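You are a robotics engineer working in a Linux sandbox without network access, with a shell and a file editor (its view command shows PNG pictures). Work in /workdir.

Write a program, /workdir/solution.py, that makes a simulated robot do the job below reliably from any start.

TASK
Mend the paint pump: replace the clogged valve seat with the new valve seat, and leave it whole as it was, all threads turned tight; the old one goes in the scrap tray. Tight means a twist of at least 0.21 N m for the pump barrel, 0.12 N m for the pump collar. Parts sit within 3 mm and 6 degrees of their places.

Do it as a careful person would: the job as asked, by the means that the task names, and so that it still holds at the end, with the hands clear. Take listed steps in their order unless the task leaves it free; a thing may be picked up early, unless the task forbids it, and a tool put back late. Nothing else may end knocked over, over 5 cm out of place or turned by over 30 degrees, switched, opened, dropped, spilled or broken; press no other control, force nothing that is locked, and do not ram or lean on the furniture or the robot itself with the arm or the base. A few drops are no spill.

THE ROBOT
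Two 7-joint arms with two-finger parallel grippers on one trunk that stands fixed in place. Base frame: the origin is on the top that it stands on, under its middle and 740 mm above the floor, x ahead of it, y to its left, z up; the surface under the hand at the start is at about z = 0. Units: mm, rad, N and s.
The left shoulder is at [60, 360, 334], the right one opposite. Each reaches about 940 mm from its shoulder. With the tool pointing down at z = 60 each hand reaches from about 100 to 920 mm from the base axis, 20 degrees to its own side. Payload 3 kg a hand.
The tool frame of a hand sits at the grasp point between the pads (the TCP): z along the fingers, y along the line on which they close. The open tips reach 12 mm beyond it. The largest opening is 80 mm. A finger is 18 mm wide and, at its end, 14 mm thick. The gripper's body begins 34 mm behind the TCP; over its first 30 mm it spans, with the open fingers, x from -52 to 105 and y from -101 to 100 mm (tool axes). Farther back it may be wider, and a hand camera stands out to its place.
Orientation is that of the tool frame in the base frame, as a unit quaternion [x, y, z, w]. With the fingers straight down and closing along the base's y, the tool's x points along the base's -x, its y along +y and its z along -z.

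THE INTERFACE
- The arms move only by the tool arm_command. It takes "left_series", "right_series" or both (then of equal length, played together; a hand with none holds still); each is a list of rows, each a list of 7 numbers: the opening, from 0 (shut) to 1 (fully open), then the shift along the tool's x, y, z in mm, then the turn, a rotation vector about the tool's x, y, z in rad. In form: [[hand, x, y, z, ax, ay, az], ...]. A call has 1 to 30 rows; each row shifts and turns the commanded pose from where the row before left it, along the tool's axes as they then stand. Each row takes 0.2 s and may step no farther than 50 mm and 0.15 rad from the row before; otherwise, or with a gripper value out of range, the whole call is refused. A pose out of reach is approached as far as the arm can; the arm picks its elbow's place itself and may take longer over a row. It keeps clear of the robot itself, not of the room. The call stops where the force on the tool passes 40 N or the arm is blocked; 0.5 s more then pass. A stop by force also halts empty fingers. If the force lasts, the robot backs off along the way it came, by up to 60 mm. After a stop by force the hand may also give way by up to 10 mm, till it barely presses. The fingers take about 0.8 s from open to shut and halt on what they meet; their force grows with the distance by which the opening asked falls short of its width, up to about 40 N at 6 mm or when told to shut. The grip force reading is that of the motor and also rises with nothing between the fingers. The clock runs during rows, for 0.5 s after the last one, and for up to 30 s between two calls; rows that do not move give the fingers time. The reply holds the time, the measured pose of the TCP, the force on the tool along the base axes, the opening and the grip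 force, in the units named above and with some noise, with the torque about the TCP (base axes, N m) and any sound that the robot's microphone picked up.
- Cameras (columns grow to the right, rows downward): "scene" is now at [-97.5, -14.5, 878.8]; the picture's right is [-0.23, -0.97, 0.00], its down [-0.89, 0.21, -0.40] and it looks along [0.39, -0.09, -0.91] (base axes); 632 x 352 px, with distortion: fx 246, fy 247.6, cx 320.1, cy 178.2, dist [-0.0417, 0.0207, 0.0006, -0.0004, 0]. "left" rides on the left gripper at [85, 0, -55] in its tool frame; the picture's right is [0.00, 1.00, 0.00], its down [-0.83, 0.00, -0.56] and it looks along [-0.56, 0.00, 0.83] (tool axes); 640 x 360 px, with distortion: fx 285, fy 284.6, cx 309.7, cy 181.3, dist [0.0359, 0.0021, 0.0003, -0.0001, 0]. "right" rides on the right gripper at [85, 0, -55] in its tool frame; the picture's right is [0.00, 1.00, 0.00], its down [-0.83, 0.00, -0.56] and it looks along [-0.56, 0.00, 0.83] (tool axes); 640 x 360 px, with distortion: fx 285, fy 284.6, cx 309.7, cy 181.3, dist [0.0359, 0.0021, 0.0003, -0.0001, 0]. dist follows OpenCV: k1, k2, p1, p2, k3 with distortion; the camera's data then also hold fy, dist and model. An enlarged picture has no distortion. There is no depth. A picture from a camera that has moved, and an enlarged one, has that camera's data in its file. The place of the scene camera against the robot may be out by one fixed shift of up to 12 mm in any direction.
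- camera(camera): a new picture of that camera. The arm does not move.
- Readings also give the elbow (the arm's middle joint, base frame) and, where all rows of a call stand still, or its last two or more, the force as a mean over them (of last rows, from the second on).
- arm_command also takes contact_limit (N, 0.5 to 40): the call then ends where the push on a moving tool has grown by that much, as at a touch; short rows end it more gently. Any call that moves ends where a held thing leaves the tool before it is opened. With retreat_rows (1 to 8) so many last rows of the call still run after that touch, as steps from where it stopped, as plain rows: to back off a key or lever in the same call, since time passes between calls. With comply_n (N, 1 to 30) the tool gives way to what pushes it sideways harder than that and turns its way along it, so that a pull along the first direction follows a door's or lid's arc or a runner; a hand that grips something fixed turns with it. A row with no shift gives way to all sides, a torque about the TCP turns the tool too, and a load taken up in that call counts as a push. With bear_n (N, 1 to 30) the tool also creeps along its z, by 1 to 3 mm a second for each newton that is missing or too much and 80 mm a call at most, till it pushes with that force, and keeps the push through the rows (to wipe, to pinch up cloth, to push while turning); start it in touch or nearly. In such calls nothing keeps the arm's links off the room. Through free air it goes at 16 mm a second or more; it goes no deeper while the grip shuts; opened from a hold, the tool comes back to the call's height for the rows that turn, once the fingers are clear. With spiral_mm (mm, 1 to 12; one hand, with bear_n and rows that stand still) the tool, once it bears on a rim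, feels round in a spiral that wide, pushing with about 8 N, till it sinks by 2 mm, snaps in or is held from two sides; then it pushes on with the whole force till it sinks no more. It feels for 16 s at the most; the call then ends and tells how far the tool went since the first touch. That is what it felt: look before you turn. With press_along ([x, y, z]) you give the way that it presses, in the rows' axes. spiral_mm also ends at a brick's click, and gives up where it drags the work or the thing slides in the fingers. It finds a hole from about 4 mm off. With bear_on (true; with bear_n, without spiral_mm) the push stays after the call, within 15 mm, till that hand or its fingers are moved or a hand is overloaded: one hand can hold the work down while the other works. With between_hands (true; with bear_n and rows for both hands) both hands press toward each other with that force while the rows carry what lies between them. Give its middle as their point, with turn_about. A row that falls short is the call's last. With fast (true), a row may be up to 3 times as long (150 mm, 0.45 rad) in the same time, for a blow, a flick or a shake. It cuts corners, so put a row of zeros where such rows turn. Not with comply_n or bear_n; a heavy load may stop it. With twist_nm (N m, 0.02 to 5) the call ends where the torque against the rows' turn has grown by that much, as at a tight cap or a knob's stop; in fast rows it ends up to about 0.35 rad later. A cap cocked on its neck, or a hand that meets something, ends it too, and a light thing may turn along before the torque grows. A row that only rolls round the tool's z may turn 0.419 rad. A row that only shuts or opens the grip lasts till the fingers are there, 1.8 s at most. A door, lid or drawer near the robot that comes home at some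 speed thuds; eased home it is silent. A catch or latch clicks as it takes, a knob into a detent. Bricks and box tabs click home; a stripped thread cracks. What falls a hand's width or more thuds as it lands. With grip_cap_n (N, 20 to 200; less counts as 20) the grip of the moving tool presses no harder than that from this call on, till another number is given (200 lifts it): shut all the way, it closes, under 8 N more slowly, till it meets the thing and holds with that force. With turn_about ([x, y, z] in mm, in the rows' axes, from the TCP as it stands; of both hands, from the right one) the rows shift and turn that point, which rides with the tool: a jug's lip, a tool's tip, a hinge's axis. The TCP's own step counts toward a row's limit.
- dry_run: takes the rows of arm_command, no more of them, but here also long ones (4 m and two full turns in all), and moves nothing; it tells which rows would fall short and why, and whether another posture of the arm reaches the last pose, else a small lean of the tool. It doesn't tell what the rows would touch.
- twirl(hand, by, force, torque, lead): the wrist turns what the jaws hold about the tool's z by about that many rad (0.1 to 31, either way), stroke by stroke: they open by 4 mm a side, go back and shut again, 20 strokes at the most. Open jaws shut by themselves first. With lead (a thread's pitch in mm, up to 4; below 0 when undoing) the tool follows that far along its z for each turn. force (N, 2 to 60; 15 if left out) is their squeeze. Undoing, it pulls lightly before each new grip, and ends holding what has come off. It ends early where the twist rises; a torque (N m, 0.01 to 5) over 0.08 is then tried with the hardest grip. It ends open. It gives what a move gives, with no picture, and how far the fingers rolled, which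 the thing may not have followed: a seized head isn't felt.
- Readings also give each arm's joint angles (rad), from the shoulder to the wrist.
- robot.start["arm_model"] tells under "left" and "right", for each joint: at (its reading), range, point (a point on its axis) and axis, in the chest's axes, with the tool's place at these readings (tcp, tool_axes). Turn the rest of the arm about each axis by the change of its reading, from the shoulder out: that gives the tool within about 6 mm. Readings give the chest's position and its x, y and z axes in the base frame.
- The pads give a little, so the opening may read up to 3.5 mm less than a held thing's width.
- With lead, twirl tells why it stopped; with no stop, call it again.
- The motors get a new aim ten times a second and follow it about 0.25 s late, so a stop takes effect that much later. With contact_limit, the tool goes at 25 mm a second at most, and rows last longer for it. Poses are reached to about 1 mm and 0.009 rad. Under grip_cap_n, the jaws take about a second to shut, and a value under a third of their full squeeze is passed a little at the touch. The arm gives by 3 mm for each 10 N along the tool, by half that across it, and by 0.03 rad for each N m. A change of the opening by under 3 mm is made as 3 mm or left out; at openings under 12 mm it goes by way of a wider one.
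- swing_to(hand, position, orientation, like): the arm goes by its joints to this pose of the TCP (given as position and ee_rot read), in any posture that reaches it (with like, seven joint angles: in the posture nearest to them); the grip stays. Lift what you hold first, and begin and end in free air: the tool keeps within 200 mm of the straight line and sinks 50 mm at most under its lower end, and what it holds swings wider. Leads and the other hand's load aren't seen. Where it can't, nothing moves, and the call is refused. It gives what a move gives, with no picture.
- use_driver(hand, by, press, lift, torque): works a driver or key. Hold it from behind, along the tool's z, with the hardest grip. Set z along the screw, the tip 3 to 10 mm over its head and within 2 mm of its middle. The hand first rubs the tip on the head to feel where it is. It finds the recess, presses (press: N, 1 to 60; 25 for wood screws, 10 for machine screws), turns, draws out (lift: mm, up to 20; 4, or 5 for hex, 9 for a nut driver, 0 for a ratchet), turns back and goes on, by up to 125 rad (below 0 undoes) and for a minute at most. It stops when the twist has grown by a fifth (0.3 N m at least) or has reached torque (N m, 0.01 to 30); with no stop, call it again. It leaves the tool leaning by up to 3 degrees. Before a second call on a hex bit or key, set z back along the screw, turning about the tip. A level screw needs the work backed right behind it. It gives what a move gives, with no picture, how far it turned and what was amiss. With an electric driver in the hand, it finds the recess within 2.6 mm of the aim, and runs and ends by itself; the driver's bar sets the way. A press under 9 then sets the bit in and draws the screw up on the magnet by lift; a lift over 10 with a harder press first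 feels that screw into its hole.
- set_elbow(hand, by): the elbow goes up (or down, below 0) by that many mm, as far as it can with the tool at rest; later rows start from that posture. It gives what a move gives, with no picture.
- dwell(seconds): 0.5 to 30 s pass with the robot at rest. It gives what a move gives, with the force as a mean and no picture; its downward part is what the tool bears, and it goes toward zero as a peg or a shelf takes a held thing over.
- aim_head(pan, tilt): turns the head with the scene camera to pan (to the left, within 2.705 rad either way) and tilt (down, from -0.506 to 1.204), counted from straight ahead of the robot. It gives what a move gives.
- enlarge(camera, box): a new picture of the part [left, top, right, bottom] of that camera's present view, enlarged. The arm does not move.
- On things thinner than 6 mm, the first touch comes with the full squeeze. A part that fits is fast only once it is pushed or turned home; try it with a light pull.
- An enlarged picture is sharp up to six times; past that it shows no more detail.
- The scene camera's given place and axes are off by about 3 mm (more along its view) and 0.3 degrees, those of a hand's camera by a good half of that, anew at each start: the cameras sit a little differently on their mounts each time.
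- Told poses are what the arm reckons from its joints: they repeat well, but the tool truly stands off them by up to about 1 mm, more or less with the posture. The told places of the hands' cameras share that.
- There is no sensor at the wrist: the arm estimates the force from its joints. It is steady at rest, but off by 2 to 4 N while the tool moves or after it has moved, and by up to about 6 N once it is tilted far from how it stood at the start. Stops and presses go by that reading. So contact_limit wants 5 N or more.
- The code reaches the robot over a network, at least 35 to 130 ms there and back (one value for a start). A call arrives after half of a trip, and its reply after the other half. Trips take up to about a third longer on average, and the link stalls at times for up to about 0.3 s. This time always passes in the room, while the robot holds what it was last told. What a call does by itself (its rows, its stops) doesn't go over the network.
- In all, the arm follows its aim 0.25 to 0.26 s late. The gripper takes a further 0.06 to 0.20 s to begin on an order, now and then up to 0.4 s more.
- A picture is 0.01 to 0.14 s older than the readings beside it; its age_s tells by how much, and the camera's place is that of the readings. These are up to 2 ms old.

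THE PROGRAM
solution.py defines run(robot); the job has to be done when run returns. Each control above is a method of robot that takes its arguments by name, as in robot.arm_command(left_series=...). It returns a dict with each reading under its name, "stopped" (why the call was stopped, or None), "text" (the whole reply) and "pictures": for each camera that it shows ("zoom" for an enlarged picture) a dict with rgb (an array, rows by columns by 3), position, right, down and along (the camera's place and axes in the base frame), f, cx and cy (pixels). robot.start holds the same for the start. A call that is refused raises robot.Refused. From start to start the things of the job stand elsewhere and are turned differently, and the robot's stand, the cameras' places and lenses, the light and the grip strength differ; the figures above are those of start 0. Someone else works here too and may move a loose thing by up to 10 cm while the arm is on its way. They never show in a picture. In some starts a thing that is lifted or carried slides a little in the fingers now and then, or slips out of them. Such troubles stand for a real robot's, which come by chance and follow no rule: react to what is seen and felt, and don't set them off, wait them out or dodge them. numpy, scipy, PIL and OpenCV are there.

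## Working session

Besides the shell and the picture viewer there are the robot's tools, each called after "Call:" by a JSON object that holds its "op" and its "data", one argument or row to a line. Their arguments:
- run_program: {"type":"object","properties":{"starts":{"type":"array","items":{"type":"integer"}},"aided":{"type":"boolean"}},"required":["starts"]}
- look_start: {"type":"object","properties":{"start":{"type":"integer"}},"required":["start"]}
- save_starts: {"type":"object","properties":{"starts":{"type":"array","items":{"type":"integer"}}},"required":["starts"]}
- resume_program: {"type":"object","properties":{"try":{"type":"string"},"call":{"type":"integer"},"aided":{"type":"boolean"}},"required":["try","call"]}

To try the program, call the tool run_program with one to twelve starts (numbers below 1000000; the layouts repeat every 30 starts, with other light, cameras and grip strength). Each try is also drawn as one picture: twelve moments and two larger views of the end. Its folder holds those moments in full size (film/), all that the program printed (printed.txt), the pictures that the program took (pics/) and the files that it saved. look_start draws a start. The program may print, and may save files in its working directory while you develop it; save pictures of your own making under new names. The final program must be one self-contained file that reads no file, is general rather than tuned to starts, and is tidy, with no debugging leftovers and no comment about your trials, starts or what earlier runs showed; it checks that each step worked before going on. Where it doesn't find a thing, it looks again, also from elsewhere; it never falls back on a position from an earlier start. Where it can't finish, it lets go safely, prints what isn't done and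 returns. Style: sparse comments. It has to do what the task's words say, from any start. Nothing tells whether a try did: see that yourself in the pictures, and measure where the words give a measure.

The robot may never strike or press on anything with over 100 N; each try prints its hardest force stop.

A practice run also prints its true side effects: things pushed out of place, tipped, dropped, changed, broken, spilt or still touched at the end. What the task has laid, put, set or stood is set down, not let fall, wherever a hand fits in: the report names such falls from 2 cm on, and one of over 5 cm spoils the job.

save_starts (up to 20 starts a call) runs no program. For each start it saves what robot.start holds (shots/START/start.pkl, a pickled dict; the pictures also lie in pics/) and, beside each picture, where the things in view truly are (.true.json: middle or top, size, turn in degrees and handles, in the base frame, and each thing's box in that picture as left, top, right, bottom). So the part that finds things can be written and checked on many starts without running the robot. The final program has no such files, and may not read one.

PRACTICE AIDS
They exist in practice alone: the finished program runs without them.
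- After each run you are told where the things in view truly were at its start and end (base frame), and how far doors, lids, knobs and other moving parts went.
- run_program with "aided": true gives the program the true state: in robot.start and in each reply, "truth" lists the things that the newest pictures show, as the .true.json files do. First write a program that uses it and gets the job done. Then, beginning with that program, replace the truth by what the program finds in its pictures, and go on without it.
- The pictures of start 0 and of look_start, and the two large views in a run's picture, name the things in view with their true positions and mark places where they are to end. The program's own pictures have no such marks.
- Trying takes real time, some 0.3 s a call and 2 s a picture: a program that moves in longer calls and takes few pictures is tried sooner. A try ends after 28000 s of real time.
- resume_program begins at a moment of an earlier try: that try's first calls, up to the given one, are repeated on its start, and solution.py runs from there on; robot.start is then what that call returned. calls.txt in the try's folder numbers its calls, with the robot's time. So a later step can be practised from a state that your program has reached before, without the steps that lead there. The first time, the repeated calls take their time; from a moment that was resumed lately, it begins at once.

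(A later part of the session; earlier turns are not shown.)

```bash
cd /workdir && wc -l dev/p*.py && cat dev/p7_job.py
```

```text
   29 dev/p0_log.py
   80 dev/p1_geo.py
  148 dev/p2_shape.py
  203 dev/p3_vis.py
  272 dev/p4_arm.py
  106 dev/p5_find.py
  396 dev/p6_world.py
  716 dev/p7_job.py
 1950 total

SIDEWAYS = np.radians(65)
UNDER_COLLAR, ON_COLLAR = 67.0, 90.0


def in_hand(body, p, axes):
    return Body(body.solid, (body.foot - p) @ axes, axes.T @ body.axes)


def in_room(held, p, axes):
    return Body(held.solid, p + axes @ held.foot, axes @ held.axes)


def upright_tilt(held):
    """The tool's tilt at which a held body stands upright."""
    return float(np.arctan2(held.axes[0, 2], -held.axes[2, 2]))


def carry_pose(held, point, side, tilt=None):
    """The pose in which a held body rests on a point; upright unless the tool's tilt is given."""
    tilt = upright_tilt(held) if tilt is None else tilt
    body = in_room(held, np.zeros(3), tool_down(side, tilt))
    return pose_at(point - (body.foot if body.upright() else at_height(body.middle(), body.skin()[:, 2].min())),
                   side, tilt)


def top_grip(body, band, floor, side, tilt, ground):
    """The pose with most of the band on the pads, the fingers above the ground and the body's height `floor`."""
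    axes = tool_down(side, tilt)
    places = body.at(np.mean(band)) - grid((-9, 9.1, 0.5), (0, 1), (0, 12, 0.25)) @ axes.T
    tips = places[:, None] + np.array([(9, 0, 12), (-9, 0, 12), (10, 0, -34), (-10, 0, -34)]) @ axes.T
    free = (tips[..., 2] > ground + 1.5).all(1) & ((tips - body.foot) @ body.axes[:, 2] > floor).all(1)
    held = (np.array([body.at(h) for h in np.linspace(*band, 9)]) - places[:, None]) @ axes
    inside = np.minimum(np.maximum(9 - np.abs(held[..., 0]), 0), np.maximum(12 - held[..., 2], 0)).mean(1)
    inside = free * (inside - 0.01 * np.abs(held[:, 4, 0]))
    return pose_at(places[inside.argmax()], side, tilt) if inside.max() > 1.6 else None


def side_grip(point, side, back=0.0, tilt=SIDEWAYS):
    """The pose that takes the barrel at a point of its axis, or stands `back` from there."""
    return backed(pose_at(point + back * toward(side), side, tilt), 3)


class Hands(Workplace):
    """Picking up, carrying and setting down."""

    def __init__(self, robot):
        super().__init__(robot)
        self.hand, self.held, self.carried = None, None, []

    def load(self):
        return in_room(self.held, self.hand.p, self.hand.axes)

    def riders(self, part):
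        spring, cage = self.spring.body, self.cage.body
        on_cage = spring and cage and cage.upright() and norm(spring.foot - cage.at(27)) < 5
        return [self.spring] if part is self.cage and on_cage else []

    @staticmethod
    def clearance(arm, width, poses, obstacles):
        """Room for the hand; the finger tips may come closer to things than the rest of it."""
        hull = arm.hull(width + 14)
        tips = hull[:, 2] > -14
        points = hull[tips] @ tool_down(*poses[-1][3:]).T + poses[-1][:3]
        if min(o.gap(points).min() for o in obstacles) < 0.3:
            return -1.0
        return min(arm.room(poses, hull[~tips], obstacles) - 4, 12)

    def puts(self, arm, held, width, tilt, spots, obstacles):
        """Ways to bring a held body to one of the spots (a merit and a point), with the tool at a tilt."""
        for (merit, point), side in product(spots, SIDES):
            pose = carry_pose(held, point, side, tilt)
            room = self.clearance(arm, width, [backed(pose, 45), shifted(pose, UP * 45), pose], obstacles)
            if room > 0:
                yield room + merit - abs(wrap(side - arm.pose[3])), point, side

    def grips(self, part, tilt, rest):
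        """Grips with the tool at a tilt: the pose, the part's width there, and the tilt that leaves it at `rest`."""
        body, change = part.body, lean(part.body.axes) - rest
        heading, ground = bearing(body.axes[:, 2]), self.ground(body.middle())[2]
        band, floor = part.band, part.band[0]
        if not body.upright():
            band, floor = np.array([0.3, 0.7]) * part.solid.height, 1.5 if rest < 0.4 else -np.inf
        if np.sin(lean(body.axes)) < 0.1:
            ways = product(SIDES, (1, -1) if change > 0.1 else (0,))
        elif change > 0.1:
            ways = ((heading + np.pi, 1), (heading, -1))
        else:
            ways = product(heading + SIDES[::6], (0,))
        for side, sense in ways:
            pose = top_grip(body, band, floor, side, tilt, ground)
            if pose is not None:
                width = part.width if body.upright() else np.ptp(body.skin() @ toward(side + np.pi / 2))
                yield pose, width, tilt + sense * change

    def grasps(self, part, spots, rest):
        """The ways to take a part that also let it be put on one of the spots, the best first."""
        riders, options = self.riders(part), []
        others = [thing for thing in self.things(part, *riders) if thing is not self.tub]
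        height = part.solid.height + 22 * len(riders) + 22
        for tilt in (0.0,) if riders else (0, 0.15, -0.15, 0.3, -0.3, 0.45, -0.45, -0.53, 0.6, 0.72, 0.82):
            if sum(o[0] > 10 - 12 * abs(tilt) for o in options) > 1:
                break
            for arm in self.arms:
                obstacles, can_put = self.obstacles(arm, part, *riders), {}
                for pose, width, last_tilt in self.grips(part, tilt, rest):
                    hover = shifted(pose, UP * height) if part.fitted else backed(pose, height)
                    room = self.clearance(arm, width, [hover, pose], obstacles)
                    if room > 0 and last_tilt not in can_put:
                        held = in_hand(part.body, pose[:3], tool_down(*pose[3:]))
                        can_put[last_tilt] = any(self.puts(arm, held, width, last_tilt, spots, obstacles))
                    if room > 0 and can_put[last_tilt]:
                        eye = hover[:3] + tool_down(*hover[3:]) @ arm.camera.frame.eye
                        hidden = np.any([thing.hides(part.body.skin(), eye) for thing in others], 0).mean()
                        turning = abs(wrap(pose[3] - arm.pose[3])) if norm(arm.p - arm.rest[:3]) > 20 else 3
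                        merit = room - 12 * abs(tilt) - turning - 12 * hidden * (not part.fitted)
                        options.append((merit, arm, pose, hover, width, last_tilt))
        return [o[1:] for o in sorted(options, key=lambda o: -o[0])]

    def take(self, part, spots, rest=0.0):
        """Pick a part up; gives the tool's tilt for setting it down, or None if it cannot be reached."""
        for arm, pose, hover, width, last_tilt in self.grasps(part, spots, rest)[:8]:
            if self.reach(arm, hover):
                break
        else:
            return None
        LOG('PLAN', part.name[:3], arm.name[0], np.degrees([*pose[3:], last_tilt]).round())  # debug
        arm.open(width + 14)
        LOG.tag = 'take ' + part.name  # debug
        parts, planned = [part, *self.riders(part)], part.body.foot
        view = self.look(arm, part.body.at(8), 42)
        if part.fitted:
            self.sight_tub(view)
        score = self.follow(view, parts, 2 if part.fitted else 12)
        LOG('take', part.name, part.body.middle(), round(score, 2), LOG.part(part))  # debug
        if score > 0.35 and norm(part.body.foot - planned) < 6:
            pose, hover = (shifted(p, part.body.foot - planned) for p in (pose, hover))
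            arm.go(hover, hover + 0.8 * (pose - hover), step=15)
            arm.go(pose, step=4)
            arm.settle(pose)
            if abs(arm.shut() - width) < 3:
                LOG.tag = 'gripped ' + part.name; before = part.body.foot  # debug
                self.follow(self.look(arm, part.body.at(10), 30), parts, 2.5)
                LOG('   gripped', (part.body.foot - before) @ arm.axes, arm.width)  # debug
                self.lift(arm, parts, (hover - pose)[:3])
                return last_tilt
        for p in parts:
            p.forget()
        raise Failed(f'the {part.name} is not where it was')

    @staticmethod
    def follow(view, parts, radius):
        """Correct the place of a part, and of what rides on it; gives how well it matches."""
        body, score = place(view, parts[0].body, radius)
        shift = body.foot - parts[0].body.foot
        for part in parts if score > 0.35 else ():
            part.body = part.body.moved(shift)
        return score

    def lift(self, arm, parts, way):
        self.hand, self.held, self.carried = arm, in_hand(parts[0].body, arm.p, arm.axes), parts
        arm.load = np.vstack([in_hand(p.body, arm.p, arm.axes).skin() for p in parts])
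        arm.held_width = arm.width
        for part in parts:
            part.forget()
        if arm.nudge(12 * unit(way)) or arm.nudge(way - 12 * unit(way), 12):
            raise Failed(f'the {parts[0].name} does not lift')

    def sight_held(self, view):
        """Find whether the part has slid or swung in the fingers."""
        arm, part, known = self.hand, self.carried[0], self.load()
        view.blockers += [Body(p.solid, known.at(p.level - part.level), known.axes) for p in self.carried[1:]]
        across, ahead, waist = arm.axes[:, 1], np.cross(arm.axes[:, 1], UP), np.mean(part.band)
        shifts = grid((-1.5, 1.6, 0.5), (-np.ptp(part.band) - 2, 1, 0.5)) @ [ahead, UP]
        tries = []
        for tilt in np.arange(-0.3, 0.31, 0.06):
            body = known.moved([0, 0, 0], across * tilt, waist)
            scores = view.match(body, shifts, 0.4) - 0.03 * np.abs(shifts @ ahead) - 0.2 * abs(tilt)
            tries.append((scores.max(), body.moved(shifts[scores.argmax()])))
        found = [(view.match(known)[0] + 0.12, known)]
        for bonus, first in ((0.05, known), (0, max(tries, key=lambda t: t[0])[1])):
            def posed(x):
                return first.moved(x[:3] @ [ahead, UP, across], across * x[3], waist)

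            body = posed(fit(lambda x: [(view, posed(x))], [0.2, 1.5, 0.2, 0.03], (1.0, 0.7, 0.5, 0.35, 0.3)))
            found.append((view.match(body)[0] + bonus, body))
        body = max(found, key=lambda t: t[0])[1]
        LOG('   held', part.name, (body.foot - known.foot) @ np.c_[ahead, across, UP], 'tilt', round(np.degrees(upright_tilt(in_hand(body, arm.p, arm.axes)) - upright_tilt(self.held)), 1), np.array([f[0] for f in found]))  # debug
< truncated lines 224-431 >
..., norm(draw))
        way = self.orbit(shifted(way[-1], -UP * press), angle, PITCH)
        LOG('   give', give[:2], 'draw', draw[:2])  # debug
        arm.go(*(shifted(pose, 2 * give + k * draw) for pose, k in zip(way, np.linspace(0, 1, len(way)))), step=3)

    def let_off(self, angle):
        """Let go after a turn, stand off and look; gives the angle by which the tub went along."""
        arm = self.wrench
        LOG('   twist', arm.torque[2], arm.force)  # debug
        arm.open(58)
        self.set_tub(at_height(backed(arm.pose, -3), 0))
        way = self.orbit(arm.pose, -min(angle, 0))
        arm.go(*way, shifted(way[-1], 75 * toward(self.last)), self.at_barrel(UNDER_COLLAR, 75), step=20)
        seen, along = self.sight_barrel()
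        self.rise = np.clip(0.7 * (self.rise + PITCH * (angle - along) / TAU) + 0.3 * seen, 0, THREAD + 0.5)
        LOG('stroke', np.degrees([angle, along, self.yaw]).round(1), 'rise', round(self.rise, 2), round(seen, 2))  # debug
        return along

    def stroke(self, angle, press, height=UNDER_COLLAR):
        self.wind(angle, press, height)
        return self.let_off(angle)

    def unscrew(self):
        """Undo the barrel, and keep hold of it."""
        arm, self.tight = self.wrench, False
        self.approach_barrel()
        stuck = self.rise < 1.5
        for _ in range(int(6 * TAU / self.span)):
            if stuck:
                stuck = self.stroke(0.45, 2.7) > 0.2
            elif self.rise + PITCH * self.span / TAU < THREAD + 0.4:
                stuck = self.stroke(self.span, 0.8) > 0.5
            else:
                self.clear_nozzle()
                self.wind(self.span, 0.5)
                height, force = arm.p[2], arm.force[2]
                arm.nudge(UP * 3.5, 1.2)
                LOG('pull', arm.p[2] - height, arm.force[2] - force)  # debug
                if arm.p[2] - height > 2.2 and arm.force[2] - force > -6.5:
                    return
                arm.nudge(-UP * 3.5, 1.2)
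                self.let_off(self.span)
        raise Failed('the barrel does not come off')

    def parking(self, arm):
        """A patch of table where the barrel can stand, and the side to hold it from."""
        for foot in islice(self.bare_spots(85), 40):
            for side in self.last + np.radians([0, 20, -20, 40, -40, 60, -60, 90, -90, 130, -130]):
                ways = [side_grip(foot + UP * (UNDER_COLLAR + up), side, back)
                        for up, back in ((150, 0), (0, 0), (30, 75), (150, 75))]
                if all(a.room(ways, a.hull(58), self.obstacles(a, self.barrel, self.head), 0.25) > 22
                       for a in {arm, self.wrench}):
                    return foot, side
        raise Failed('there is no room to set the barrel down')

    def sight_cap(self):
        """Where the head is in the hand that holds the barrel, or None. The camera sees nothing else of it."""
        LOG.tag = 'cap'  # debug
        arm, head = self.hand, Body(HEAD, self.load().at(SUNK))
        view = arm.look(head.at(28), 40)
        head, _ = max((place(view, head.moved(UP * z), 10) for z in range(-16, 11, 2)), key=lambda t: t[1])
        head = head.moved(fit(lambda x: [(view, head.moved(x))], [2, 2, 2]))
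        LOG('   cap', (head.foot - self.load().at(SUNK)) @ turn(UP * arm.pose[3]), round(view.match(head)[0], 2), LOG.truth('pump barrel', 'pump head'))  # debug
        return (head.at(28) - arm.p) @ arm.axes if view.match(head)[0] > 0.5 else None

    def follow_cap(self):
        """Correct the held barrel by how far its head has moved in the hand."""
        arm, cap = self.hand, self.sight_cap()
        if cap is not None and self.cap is not None:
            moved, ahead = arm.axes @ (cap - self.cap), toward(arm.pose[3])
            swing = np.cross(UP, ahead) * (moved @ ahead) / (SUNK + 28 - UNDER_COLLAR)
            self.held = in_hand(self.load().moved(UP * moved[2], swing, UNDER_COLLAR), arm.p, arm.axes)
        self.cap = cap
        return cap is not None

    def park(self):
        arm, turned = self.hand, self.hand.pose[3]
        foot, side = self.parking(arm)
        LOG('PLAN parking', foot[:2], np.degrees(side).round())  # debug
        self.travel(arm, carry_pose(self.held, foot + UP * 45, side))
        self.follow_cap()
        self.set_loose_barrel(self.touch_down(foot, side, upright_tilt(self.held)))
        self.nozzle = side + np.pi if self.nozzle is None else self.nozzle + side - turned
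        self.hand = None
        arm.open(58)
        arm.go(backed(arm.pose, 80), step=15)
        LOG.tag = 'parked'  # debug
        self.sight_parked(self.look(arm, self.barrel.body.at(80), 85))

    def take_off_barrel(self):
        arm = self.wrench
        self.parking(arm)
        self.unscrew()
        self.set_loose_barrel(Body(BARREL, at_height(self.tub.foot, arm.p[2] - UNDER_COLLAR - 1.3)))
        self.lift(arm, [self.barrel, self.head], UP * (222 - self.barrel.body.foot[2]))
        self.cap = self.held.at(SUNK + 28)
        self.park()

    def take_barrel(self, arms):
        """Pick the loose barrel up, from the side that brings the nozzle back right; False if none of the arms can."""
        body, tilt = self.barrel.body, SIDEWAYS - lean(self.barrel.body.axes)
        sides = [bearing(body.axes[:, 2]) + np.pi]
        if body.upright():
            wanted = self.last + (self.nozzle or 0) - self.first_nozzle - self.yaw
            sides = wanted + np.array(sorted(wrap(SIDES), key=abs))
        for side, arm in product(sides, arms):
            pose = side_grip(body.at(UNDER_COLLAR), side, 0, tilt)
            ways = [backed(pose, 80), backed(pose, 40), pose]
            obstacles = self.obstacles(arm, self.barrel, self.head) + self.spout()
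            if arm.room(ways, arm.hull(58), obstacles) > 4 and self.reach(arm, ways[0]):
                break
        else:
            return False
        LOG('PLAN barrel', arm.name[0], np.degrees([side, tilt]).round())  # debug
        arm.open(58)
        LOG.tag = 'parked'  # debug
        self.sight_parked(self.look(arm, body.at(80), 85))
        pose = side_grip(self.barrel.body.at(UNDER_COLLAR), side, 0, tilt)
        arm.go(backed(pose, 50), pose, step=15)
        arm.settle(pose, 0.6)
        if abs(arm.shut() - self.barrel.width) > 3:
            raise Failed('the barrel is not between the fingers')
        self.hand, self.held = arm, in_hand(self.barrel.body, arm.p, arm.axes)
        self.cap = self.sight_cap() if body.upright() else None
        self.lift(arm, [self.barrel, self.head], UP * 40)
        return True

    def move_barrel(self):
        if not self.take_barrel(self.arms):
            raise Failed('the barrel cannot be reached')
        self.park()

    def put_on_barrel(self):
        arm = self.wrench
        self.travel(arm, self.at_barrel(UNDER_COLLAR, 75))
        LOG.tag = 'stack'  # debug
        view = self.look(arm, self.tub.at(165), 70)
        self.sight_tub(view, 12)
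        self.sight_yaw(view)
        if not self.take_barrel([arm]):
            self.move_barrel()
            if not self.take_barrel([arm]):
                raise Failed('the barrel cannot be brought to the tub')
        turned = arm.pose[3]
        for aside in (0, 1, -1, 1j, -1j):
            aim = self.tub.foot + 1.8 * turn(UP * self.last) @ [aside.real, aside.imag, 0]
            self.travel(arm, carry_pose(self.held, aim + UP * 228, self.last))
            if not self.follow_cap():
                raise Failed('the barrel has shifted in the fingers')
            arm.go(carry_pose(self.held, aim + UP * 208, self.last), step=8)
            arm.settle(carry_pose(self.held, aim + UP * 208, self.last), 0.4, self.held.foot)
            for height in (177, 148):
                pose = carry_pose(self.held, aim + UP * height, self.last)
                if arm.move(pose, step=4, contact_limit=7) and arm.move(pose, step=2, contact_limit=5):
                    break
                arm.settle(pose, 0.4, self.held.foot)
            else:
                self.rise = THREAD + self.lower(BOSS + THREAD, 9, 6)
                LOG('barrel set on', self.rise)  # debug
                if self.rise < THREAD + 2:
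                    break
            arm.nudge(UP * (228 - self.load().foot[2]), 6)
        else:
            raise Failed('the barrel does not go over the parts')
        self.hand, self.nozzle = None, self.nozzle + self.last - turned
        self.fit_in(self.barrel, self.head)
        arm.go(*self.orbit(shifted(arm.pose, -UP), -self.span, PITCH))
        self.let_off(-self.span)

    def screw_home(self):
        """Turn the barrel till the tub goes along although it is pressed down: that takes twice the twist asked."""
        followed = 0.0
        for _ in range(int(5 * TAU / self.span) + 16):
            angle = np.clip((self.rise - 1.1) * TAU / PITCH, 0.35, self.span)
            along = -self.stroke(-angle, 1.8)
            followed = (followed + along) * (along > 0.1 * angle)
            if followed > max(0.08, 0.2 * angle):
                if self.rise < 2.2:
                    return
                break
        self.take_off_barrel()
        raise Failed('the barrel does not screw home')

    def tighten(self):
        self.approach_barrel()
        self.screw_home()
        for _ in range(4):
            # Eased off the table, the tub turns back before the thread gives.
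            back = np.clip(0.18 - self.yaw, -self.span, self.span)
            if abs(back) < 0.1 and norm(self.tub.foot - self.tub_place) < 15:
                break
            if back - self.stroke(back, -0.8) > 0.25:
                self.screw_home()
        self.clear_nozzle()
        if not any(self.stroke(-0.15, 0.8, ON_COLLAR) < -0.05 for _ in range(10)):
            raise Failed('the collar does not come tight')
        self.screw_home()
        self.tight = True

    def turn_head(self, angle):
        top = self.head.body.at(HEAD.height + 1)
        for arm, side in product(sorted(self.arms, key=lambda a: a is not self.wrench), self.nozzle + SIDES[::12]):
            poses = [pose_at(top, side + k * angle) for k in np.linspace(0, 1, 2 + int(abs(angle) / 0.14))]
            if (arm.room(poses, arm.hull(52), self.obstacles(arm, self.head)) > 8
                    and self.reach(arm, backed(poses[0], 40))):
                arm.open(52)
                arm.go(poses[0], step=10)
                arm.settle(poses[0])
                arm.shut()
                arm.go(*poses[1:])
                arm.open(52)
                arm.go(backed(poses[-1], 40))
                self.nozzle += angle
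                return
        raise Failed('the head cannot be reached')

    def clear_nozzle(self):
        """Turn the nozzle away if it points at the hand on the barrel."""
        apart = wrap(self.nozzle - self.last)
        if abs(apart) < 1.35:
            self.turn_head(np.copysign(1.7, apart) - apart)
            self.approach_barrel()

    def straighten_head(self):
        for _ in range(5):
            askew = self.sight_nozzle()
            if abs(askew) < 0.045:
                return
            self.turn_head(-np.clip(askew, -1.6, 1.6))
        raise Failed('the nozzle does not point as it did')

    def mend(self):
        """Do whatever is still to be done."""
        inner = (self.new, self.poppet, self.cage, self.spring)
        self.plan_strokes()
        if self.barrel.fitted and not all(part.fitted for part in inner):
            self.take_off_barrel()
        if not self.barrel.body.upright() or self.barrel.body.foot[2] > 60 and not self.barrel.fitted:
            self.move_barrel()
        for part in (self.cage, self.poppet):
            if part.fitted and self.old.fitted:
                self.set_aside(part)
        if not self.scrapped():
            self.scrap(self.old)
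        for part in inner:
            if not part.fitted:
                self.insert(part)
        if not self.barrel.fitted:
            self.put_on_barrel()
        if not self.tight:
            self.tighten()
        self.straighten_head()
        self.withdraw(*self.arms)

    def scrapped(self):
        return bool(self.old.body) and self.in_tray(self.old.body.middle())

    def back_off(self):
        """Take the hands out of the work, with whatever is still between the fingers."""
        reply = self.robot.dwell(seconds=1.5)
        for arm in self.arms:
            arm.read(reply)
            if arm is self.hand:
                for part in self.carried:
                    part.last_seen = arm.p
                if arm.width > 8:
                    arm.held_width, foot = arm.width, self.load().foot
                    over_neck = norm((foot - self.tub.foot)[:2]) < 40
                    arm.nudge(UP * max(20, over_neck * (222 - foot[2])), 8, contact_limit=20)
                    continue
                self.hand = None
            if not arm.opening:
                arm.open(arm.width + 18)
            if arm.p[2] < 330:
                arm.nudge(-85 * arm.axes[:, 2], 10, contact_limit=20)
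                arm.nudge(UP * max(330 - arm.p[2], 1), 10, contact_limit=20)

    def empty_hand(self):
        if self.hand and self.barrel in self.carried:
            self.park()
        elif self.hand:
            self.land(*self.carry(self.lid_spots() + self.table_spots(), 40, self.hand.pose[4]))
            for part in self.carried:
                part.forget()

    def undone(self):
        left = [('the old seat is not in the scrap tray', not self.scrapped()),
                ('the new seat is not fitted', not self.new.fitted),
                ('the pump is not whole', not all(p.fitted for p in self.parts if p not in (self.old, self.new))),
                ('the threads are not known to be tight', not self.tight)]
        return [words for words, so in left if so]

    def run(self):
        troubles = []
        while len(troubles) < 10 and max(map(troubles.count, troubles), default=0) < 4:
            try:
                if troubles:
                    self.back_off()
                if self.painted is None:
                    self.survey()
                    self.find_furniture()
                else:
                    self.spot_tub(TUB)
                    self.find_furniture()
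                    self.empty_hand()
                    self.take_stock()
                self.find_lost()
                self.mend()
                print('Done: the new seat is fitted, the threads are tight and the old seat is in the tray.')
                return
            except (Failed, self.robot.Refused) as trouble:
                troubles.append(str(trouble))
                LOG('TROUBLE', trouble, LOG.where())  # debug
        for step in (self.back_off, self.empty_hand, lambda: self.withdraw(*self.arms)):
            with suppress(Failed, self.robot.Refused):
                step()
        print('Not done:', '; '.join([troubles[-1], *self.undone()]))


def run(robot):
    Job(robot).run()
```

```bash
cd /workdir && sed -n 180,400p dev/p7_job.py
```

```text
        found = [(view.match(known)[0] + 0.12, known)]
        for bonus, first in ((0.05, known), (0, max(tries, key=lambda t: t[0])[1])):
            def posed(x):
                return first.moved(x[:3] @ [ahead, UP, across], across * x[3], waist)

            body = posed(fit(lambda x: [(view, posed(x))], [0.2, 1.5, 0.2, 0.03], (1.0, 0.7, 0.5, 0.35, 0.3)))
            found.append((view.match(body)[0] + bonus, body))
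        body = max(found, key=lambda t: t[0])[1]
        LOG('   held', part.name, (body.foot - known.foot) @ np.c_[ahead, across, UP], 'tilt', round(np.degrees(upright_tilt(in_hand(body, arm.p, arm.axes)) - upright_tilt(self.held)), 1), np.array([f[0] for f in found]))  # debug
        self.held = in_hand(body, arm.p, arm.axes)
        view.blockers.append(body)

    def carry(self, spots, height, tilt):
        """Bring what is held over the best of the spots; gives that point, and the side and tilt for the tool."""
        arm = self.hand
        options = self.puts(arm, self.held, arm.width, tilt, spots, self.obstacles(arm))
        for _, point, side in sorted(options, key=lambda o: -o[0])[:8]:
            if self.reach(arm, carry_pose(self.held, point + UP * height, side, tilt)):
                if lean(self.load().axes) < 0.1 and abs(tilt) < 0.85:
                    LOG.tag = 'carried ' + self.carried[0].name  # debug
                    self.sight_held(self.look(arm, self.load().at(8), 34))
                    tilt = upright_tilt(self.held)
                return point, side, tilt
        raise Failed(f'there is no room to set the {self.carried[0].name} down')

    def lower(self, level, past, force):
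        """Go straight down to a touch, `past` the level at most; gives how far above it the load ends."""
        def above():
            return self.load().skin()[:, 2].min() - level

        for _ in range(4):
            before = above()
            touched = self.hand.nudge(-UP * (before + past), 1.5, contact_limit=force)
            if not touched or above() < 1.8 or before - above() < 1.5:
                break
        return above()

    def release(self, body, way):
        arm, part = self.hand, self.carried[0]
        for p in self.carried:
            p.body = Body(p.solid, body.at(p.level - part.level), body.axes)
        self.hand = None
        arm.open(arm.width + 14.5)
        arm.nudge(way * (part.solid.height + 22 * len(self.carried)), 10)

    def touch_down(self, point, side, tilt):
        """Lower what is held on to a point under it; gives its pose there."""
        self.hand.go(carry_pose(self.held, point + UP * 15, side, tilt), step=8)
        above = self.lower(point[2], 28, 5)
        LOG('set down', self.carried[0].name, round(above, 1))  # debug
        if not -26 < above < 13:
            raise Failed(f'the {self.carried[0].name} does not meet the ground where it should')
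        body = self.load().moved(-UP * above)
        return Body(body.solid, at_height(body.foot, point[2])) if body.upright() else body

    def land(self, *way):
        self.release(self.touch_down(*way), -self.hand.axes[:, 2])

    def set_down(self, part, spots, rest=0.0):
        """Move a part to one of the spots; False if it cannot be reached."""
        tilt = self.take(part, spots, rest)
        if tilt is not None:
            self.land(*self.carry(spots, 40, tilt))
        return tilt is not None

    def stand_up(self, part):
        """Put a fallen part on its foot; where one grip will not do, turn it part of the way or move it first."""
        for _ in range(5):
            slant = lean(part.body.axes)
            if part.body.upright():
                return
            aims = [(rest, self.lid_spots() + self.table_spots()) for rest in (0.0, 0.15)]
            aims += [(t + 0.25, self.table_spots()) for t in part.tilts[1:] if t < slant - 0.5]
            if not any(self.set_down(part, spots, rest) for rest, spots in aims + [(slant, self.table_spots())]):
                break
            part.forget()
            self.search(part)
        raise Failed(f'the {part.name} cannot be stood up')

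    def set_aside(self, part):
        if not self.set_down(part, self.lid_spots()) and not self.set_down(part, self.table_spots()):
            raise Failed(f'the {part.name} cannot be reached')

    def fetch(self, part, point, height):
        """Bring a part over a point, by way of the lid if no hand can do that in one go."""
        spots = [(0.0, point)]
        tilt = self.take(part, spots, lean(part.body.axes))
        if tilt is None:
            self.stand_up(part)
            self.set_aside(part)
            tilt = self.take(part, spots)
        if tilt is None:
            raise Failed(f'the {part.name} cannot be brought to its place')
        return self.carry(spots, height, tilt)

    def scrap(self, part):
        point, side, tilt = self.fetch(part, at_height(self.tray[0], TRAY_FLOOR), 40)
        LOG.tag = 'tray'  # debug
        arm = self.hand
        view, floor = self.look(arm, point, 60), point + disc(40, 4)
        view.blockers.append(self.load())
        red = view.sample(view.mask(RED), floor)[view.sees(floor)]
        LOG('   tray', len(red), red.mean())  # debug
        if red.sum() < 0.8 * len(red):
            raise Failed('the scrap tray is not where it was')
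        self.land(point, side, tilt)
        LOG.tag = 'scrapped'  # debug
        score = self.follow(self.look(arm, part.body.middle(), 40), [part], 8)
        LOG('   scrapped', score, LOG.part(part))  # debug
        if score < 0.35:
            part.forget()
            raise Failed(f'the {part.name} did not stay where it was put')

    def insert(self, part):
        self.stand_up(part)
        entry = max([NECK] + [p.level + p.solid.height for p in self.parts if p.fitted])
        _, side, _ = self.fetch(part, self.tub.at(part.level), entry - part.level + 28)
        arm, parts = self.hand, self.carried
        for aside in (0, 0, 1, -1, 1j, -1j, 2, -2):
            arm.go(carry_pose(self.held, self.tub.at(entry + 4), side), step=8)
            LOG.tag = 'over ' + part.name  # debug
            view = self.look(arm, self.tub.at((entry + 150) / 2), 42)
            self.sight_held(view)
            self.sight_tub(view)
            aim = self.tub.at(entry + 2) + 0.8 * turn(UP * side) @ [aside.real, aside.imag, 0]
            arm.settle(carry_pose(self.held, aim, side), 0.35, self.held.foot)
            above = self.lower(part.level, 3, 7)
            LOG('insert', part.name, round(above, 1), self.load().foot - self.tub.foot)  # debug
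            if above < 2.5:
                break
            arm.nudge(UP * (entry + 8 - part.level - above), 3)
        else:
            raise Failed(f'the {part.name} does not go into its place')
        self.release(self.home(part), UP)
        self.fit_in(*parts)
        LOG.tag = 'after ' + part.name  # debug
        view = self.look(arm, parts[-1].body.at(3), 48)
        self.sight_tub(view)
        self.sight_stack(view, parts)
        if not all(p.fitted for p in parts):
            raise Failed(f'the {part.name} does not sit right')


class Job(Hands):
    """The work on the barrel, and the order of it all."""

    def __init__(self, robot):
        super().__init__(robot)
        self.wrench, self.last, self.span = None, 0.0, 0.0
        self.rise, self.tight, self.cap = 0.0, False, None

    def plan_strokes(self):
        """Choose the arm, and the widest arc round the pump that its hand can sweep."""
        options, point, step = [], self.tub.at(BOSS + UNDER_COLLAR), np.radians(10)
        for arm, last in product(self.arms, np.arange(36) * TAU / 36):
            hull, obstacles = arm.hull(58), self.obstacles(arm, *self.parts)
            ways = [side_grip(point + UP * up, last, back) for up, back in ((90, 0), (90, 75), (0, 75), (0, 0))]
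            if arm.room(ways, hull, obstacles, 0.2) < 14:
                continue
            joints, count = arm.solve(ways[-1]), 0
            while count < 15:
                pose = side_grip(point, last - step * (count + 1))
                joints = arm.solve(pose, joints, 0.25)
                if joints is None or arm.gap(pose, joints, hull, obstacles) < 14:
                    break
                count += 1
            under_nozzle = abs(wrap(last - self.first_nozzle)) < 1.5
            merit = count / (1 + 2 * under_nozzle) - 0.002 * norm(point + 200 * toward(last) - arm.base)
            options.append((merit, arm, last, step * count))
        self.wrench, self.last, self.span = max(options, key=lambda o: o[0], default=[0] * 4)[1:]
        if self.span < 0.5:
            raise Failed('there is no room to turn the barrel')
        LOG('PLAN strokes', self.wrench.name[0], np.degrees([self.last, self.span]).round())  # debug

    def at_barrel(self, height, back=0.0):
        return side_grip(self.tub.at(BOSS + height), self.last, back)

    def orbit(self, pose, angle, pitch=0.0):
        """Poses that swing the given one round the pump's axis; slowly if they follow the thread."""
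        spoke = pose[:3] - self.tub.foot
        return [pose_at(self.tub.at(pitch * a / TAU) + turn(UP * a) @ spoke, pose[3] + a, pose[4])
                for a in np.linspace(0, angle, int(np.ceil(abs(angle) / (0.092 if pitch else 0.135))) + 1)]

    def sight_barrel(self):
        """How far the barrel stands above its seat, and how far the tub has turned. The head goes with the tub."""
        LOG.tag = 'barrel'  # debug
        view = self.look(self.wrench, self.tub.at(185), 75)
        self.sight_tub(view, 15)
        barrel, score = on_axis(view, self.home(self.barrel), np.arange(-1, 16, 0.5), 0.2)
        LOG('   barrel', barrel.foot - self.tub.at(BOSS), round(score, 2), LOG.truth('pump barrel', 'pump collar', 'pump head'))  # debug
        if score < 0.4:
            raise Failed('the barrel is not on the tub')
        along = self.sight_yaw(view)
        self.nozzle += along
        return barrel.foot[2] - BOSS, along

    def approach_barrel(self):
        self.travel(self.wrench, self.at_barrel(UNDER_COLLAR, 75))
        self.wrench.open(58)
        seen, _ = self.sight_barrel()
        if abs(seen - self.rise) > 1.5:
            self.rise = max(seen, 0)

    def wind(self, angle, press, height=UNDER_COLLAR):
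        """Grip the barrel and turn it, with the hand aimed `press` mm low so that the tub holds on the table.

        On the way the hand draws the tub toward its place; the whole way if it eases the tub off the table.
        """
        arm = self.wrench
        way = self.orbit(self.at_barrel(self.rise + height), -max(angle, 0))
        arm.go(self.at_barrel(self.rise + height, 75), *way, step=20)
        arm.settle(way[-1], 0.6)
        before = arm.p
        if not 34 < arm.shut() < 46:
            raise Failed('the barrel is not between the fingers')
        give, draw = at_height(arm.p - before, 0), self.tub_place - self.tub.foot
        draw *= (1 if press < 0 else min(0.6, 0.4 * abs(angle))) * 25 / max(25, norm(draw))
        way = self.orbit(shifted(way[-1], -UP * press), angle, PITCH)
        LOG('   give', give[:2], 'draw', draw[:2])  # debug
        arm.go(*(shifted(pose, 2 * give + k * draw) for pose, k in zip(way, np.linspace(0, 1, len(way)))), step=3)
```

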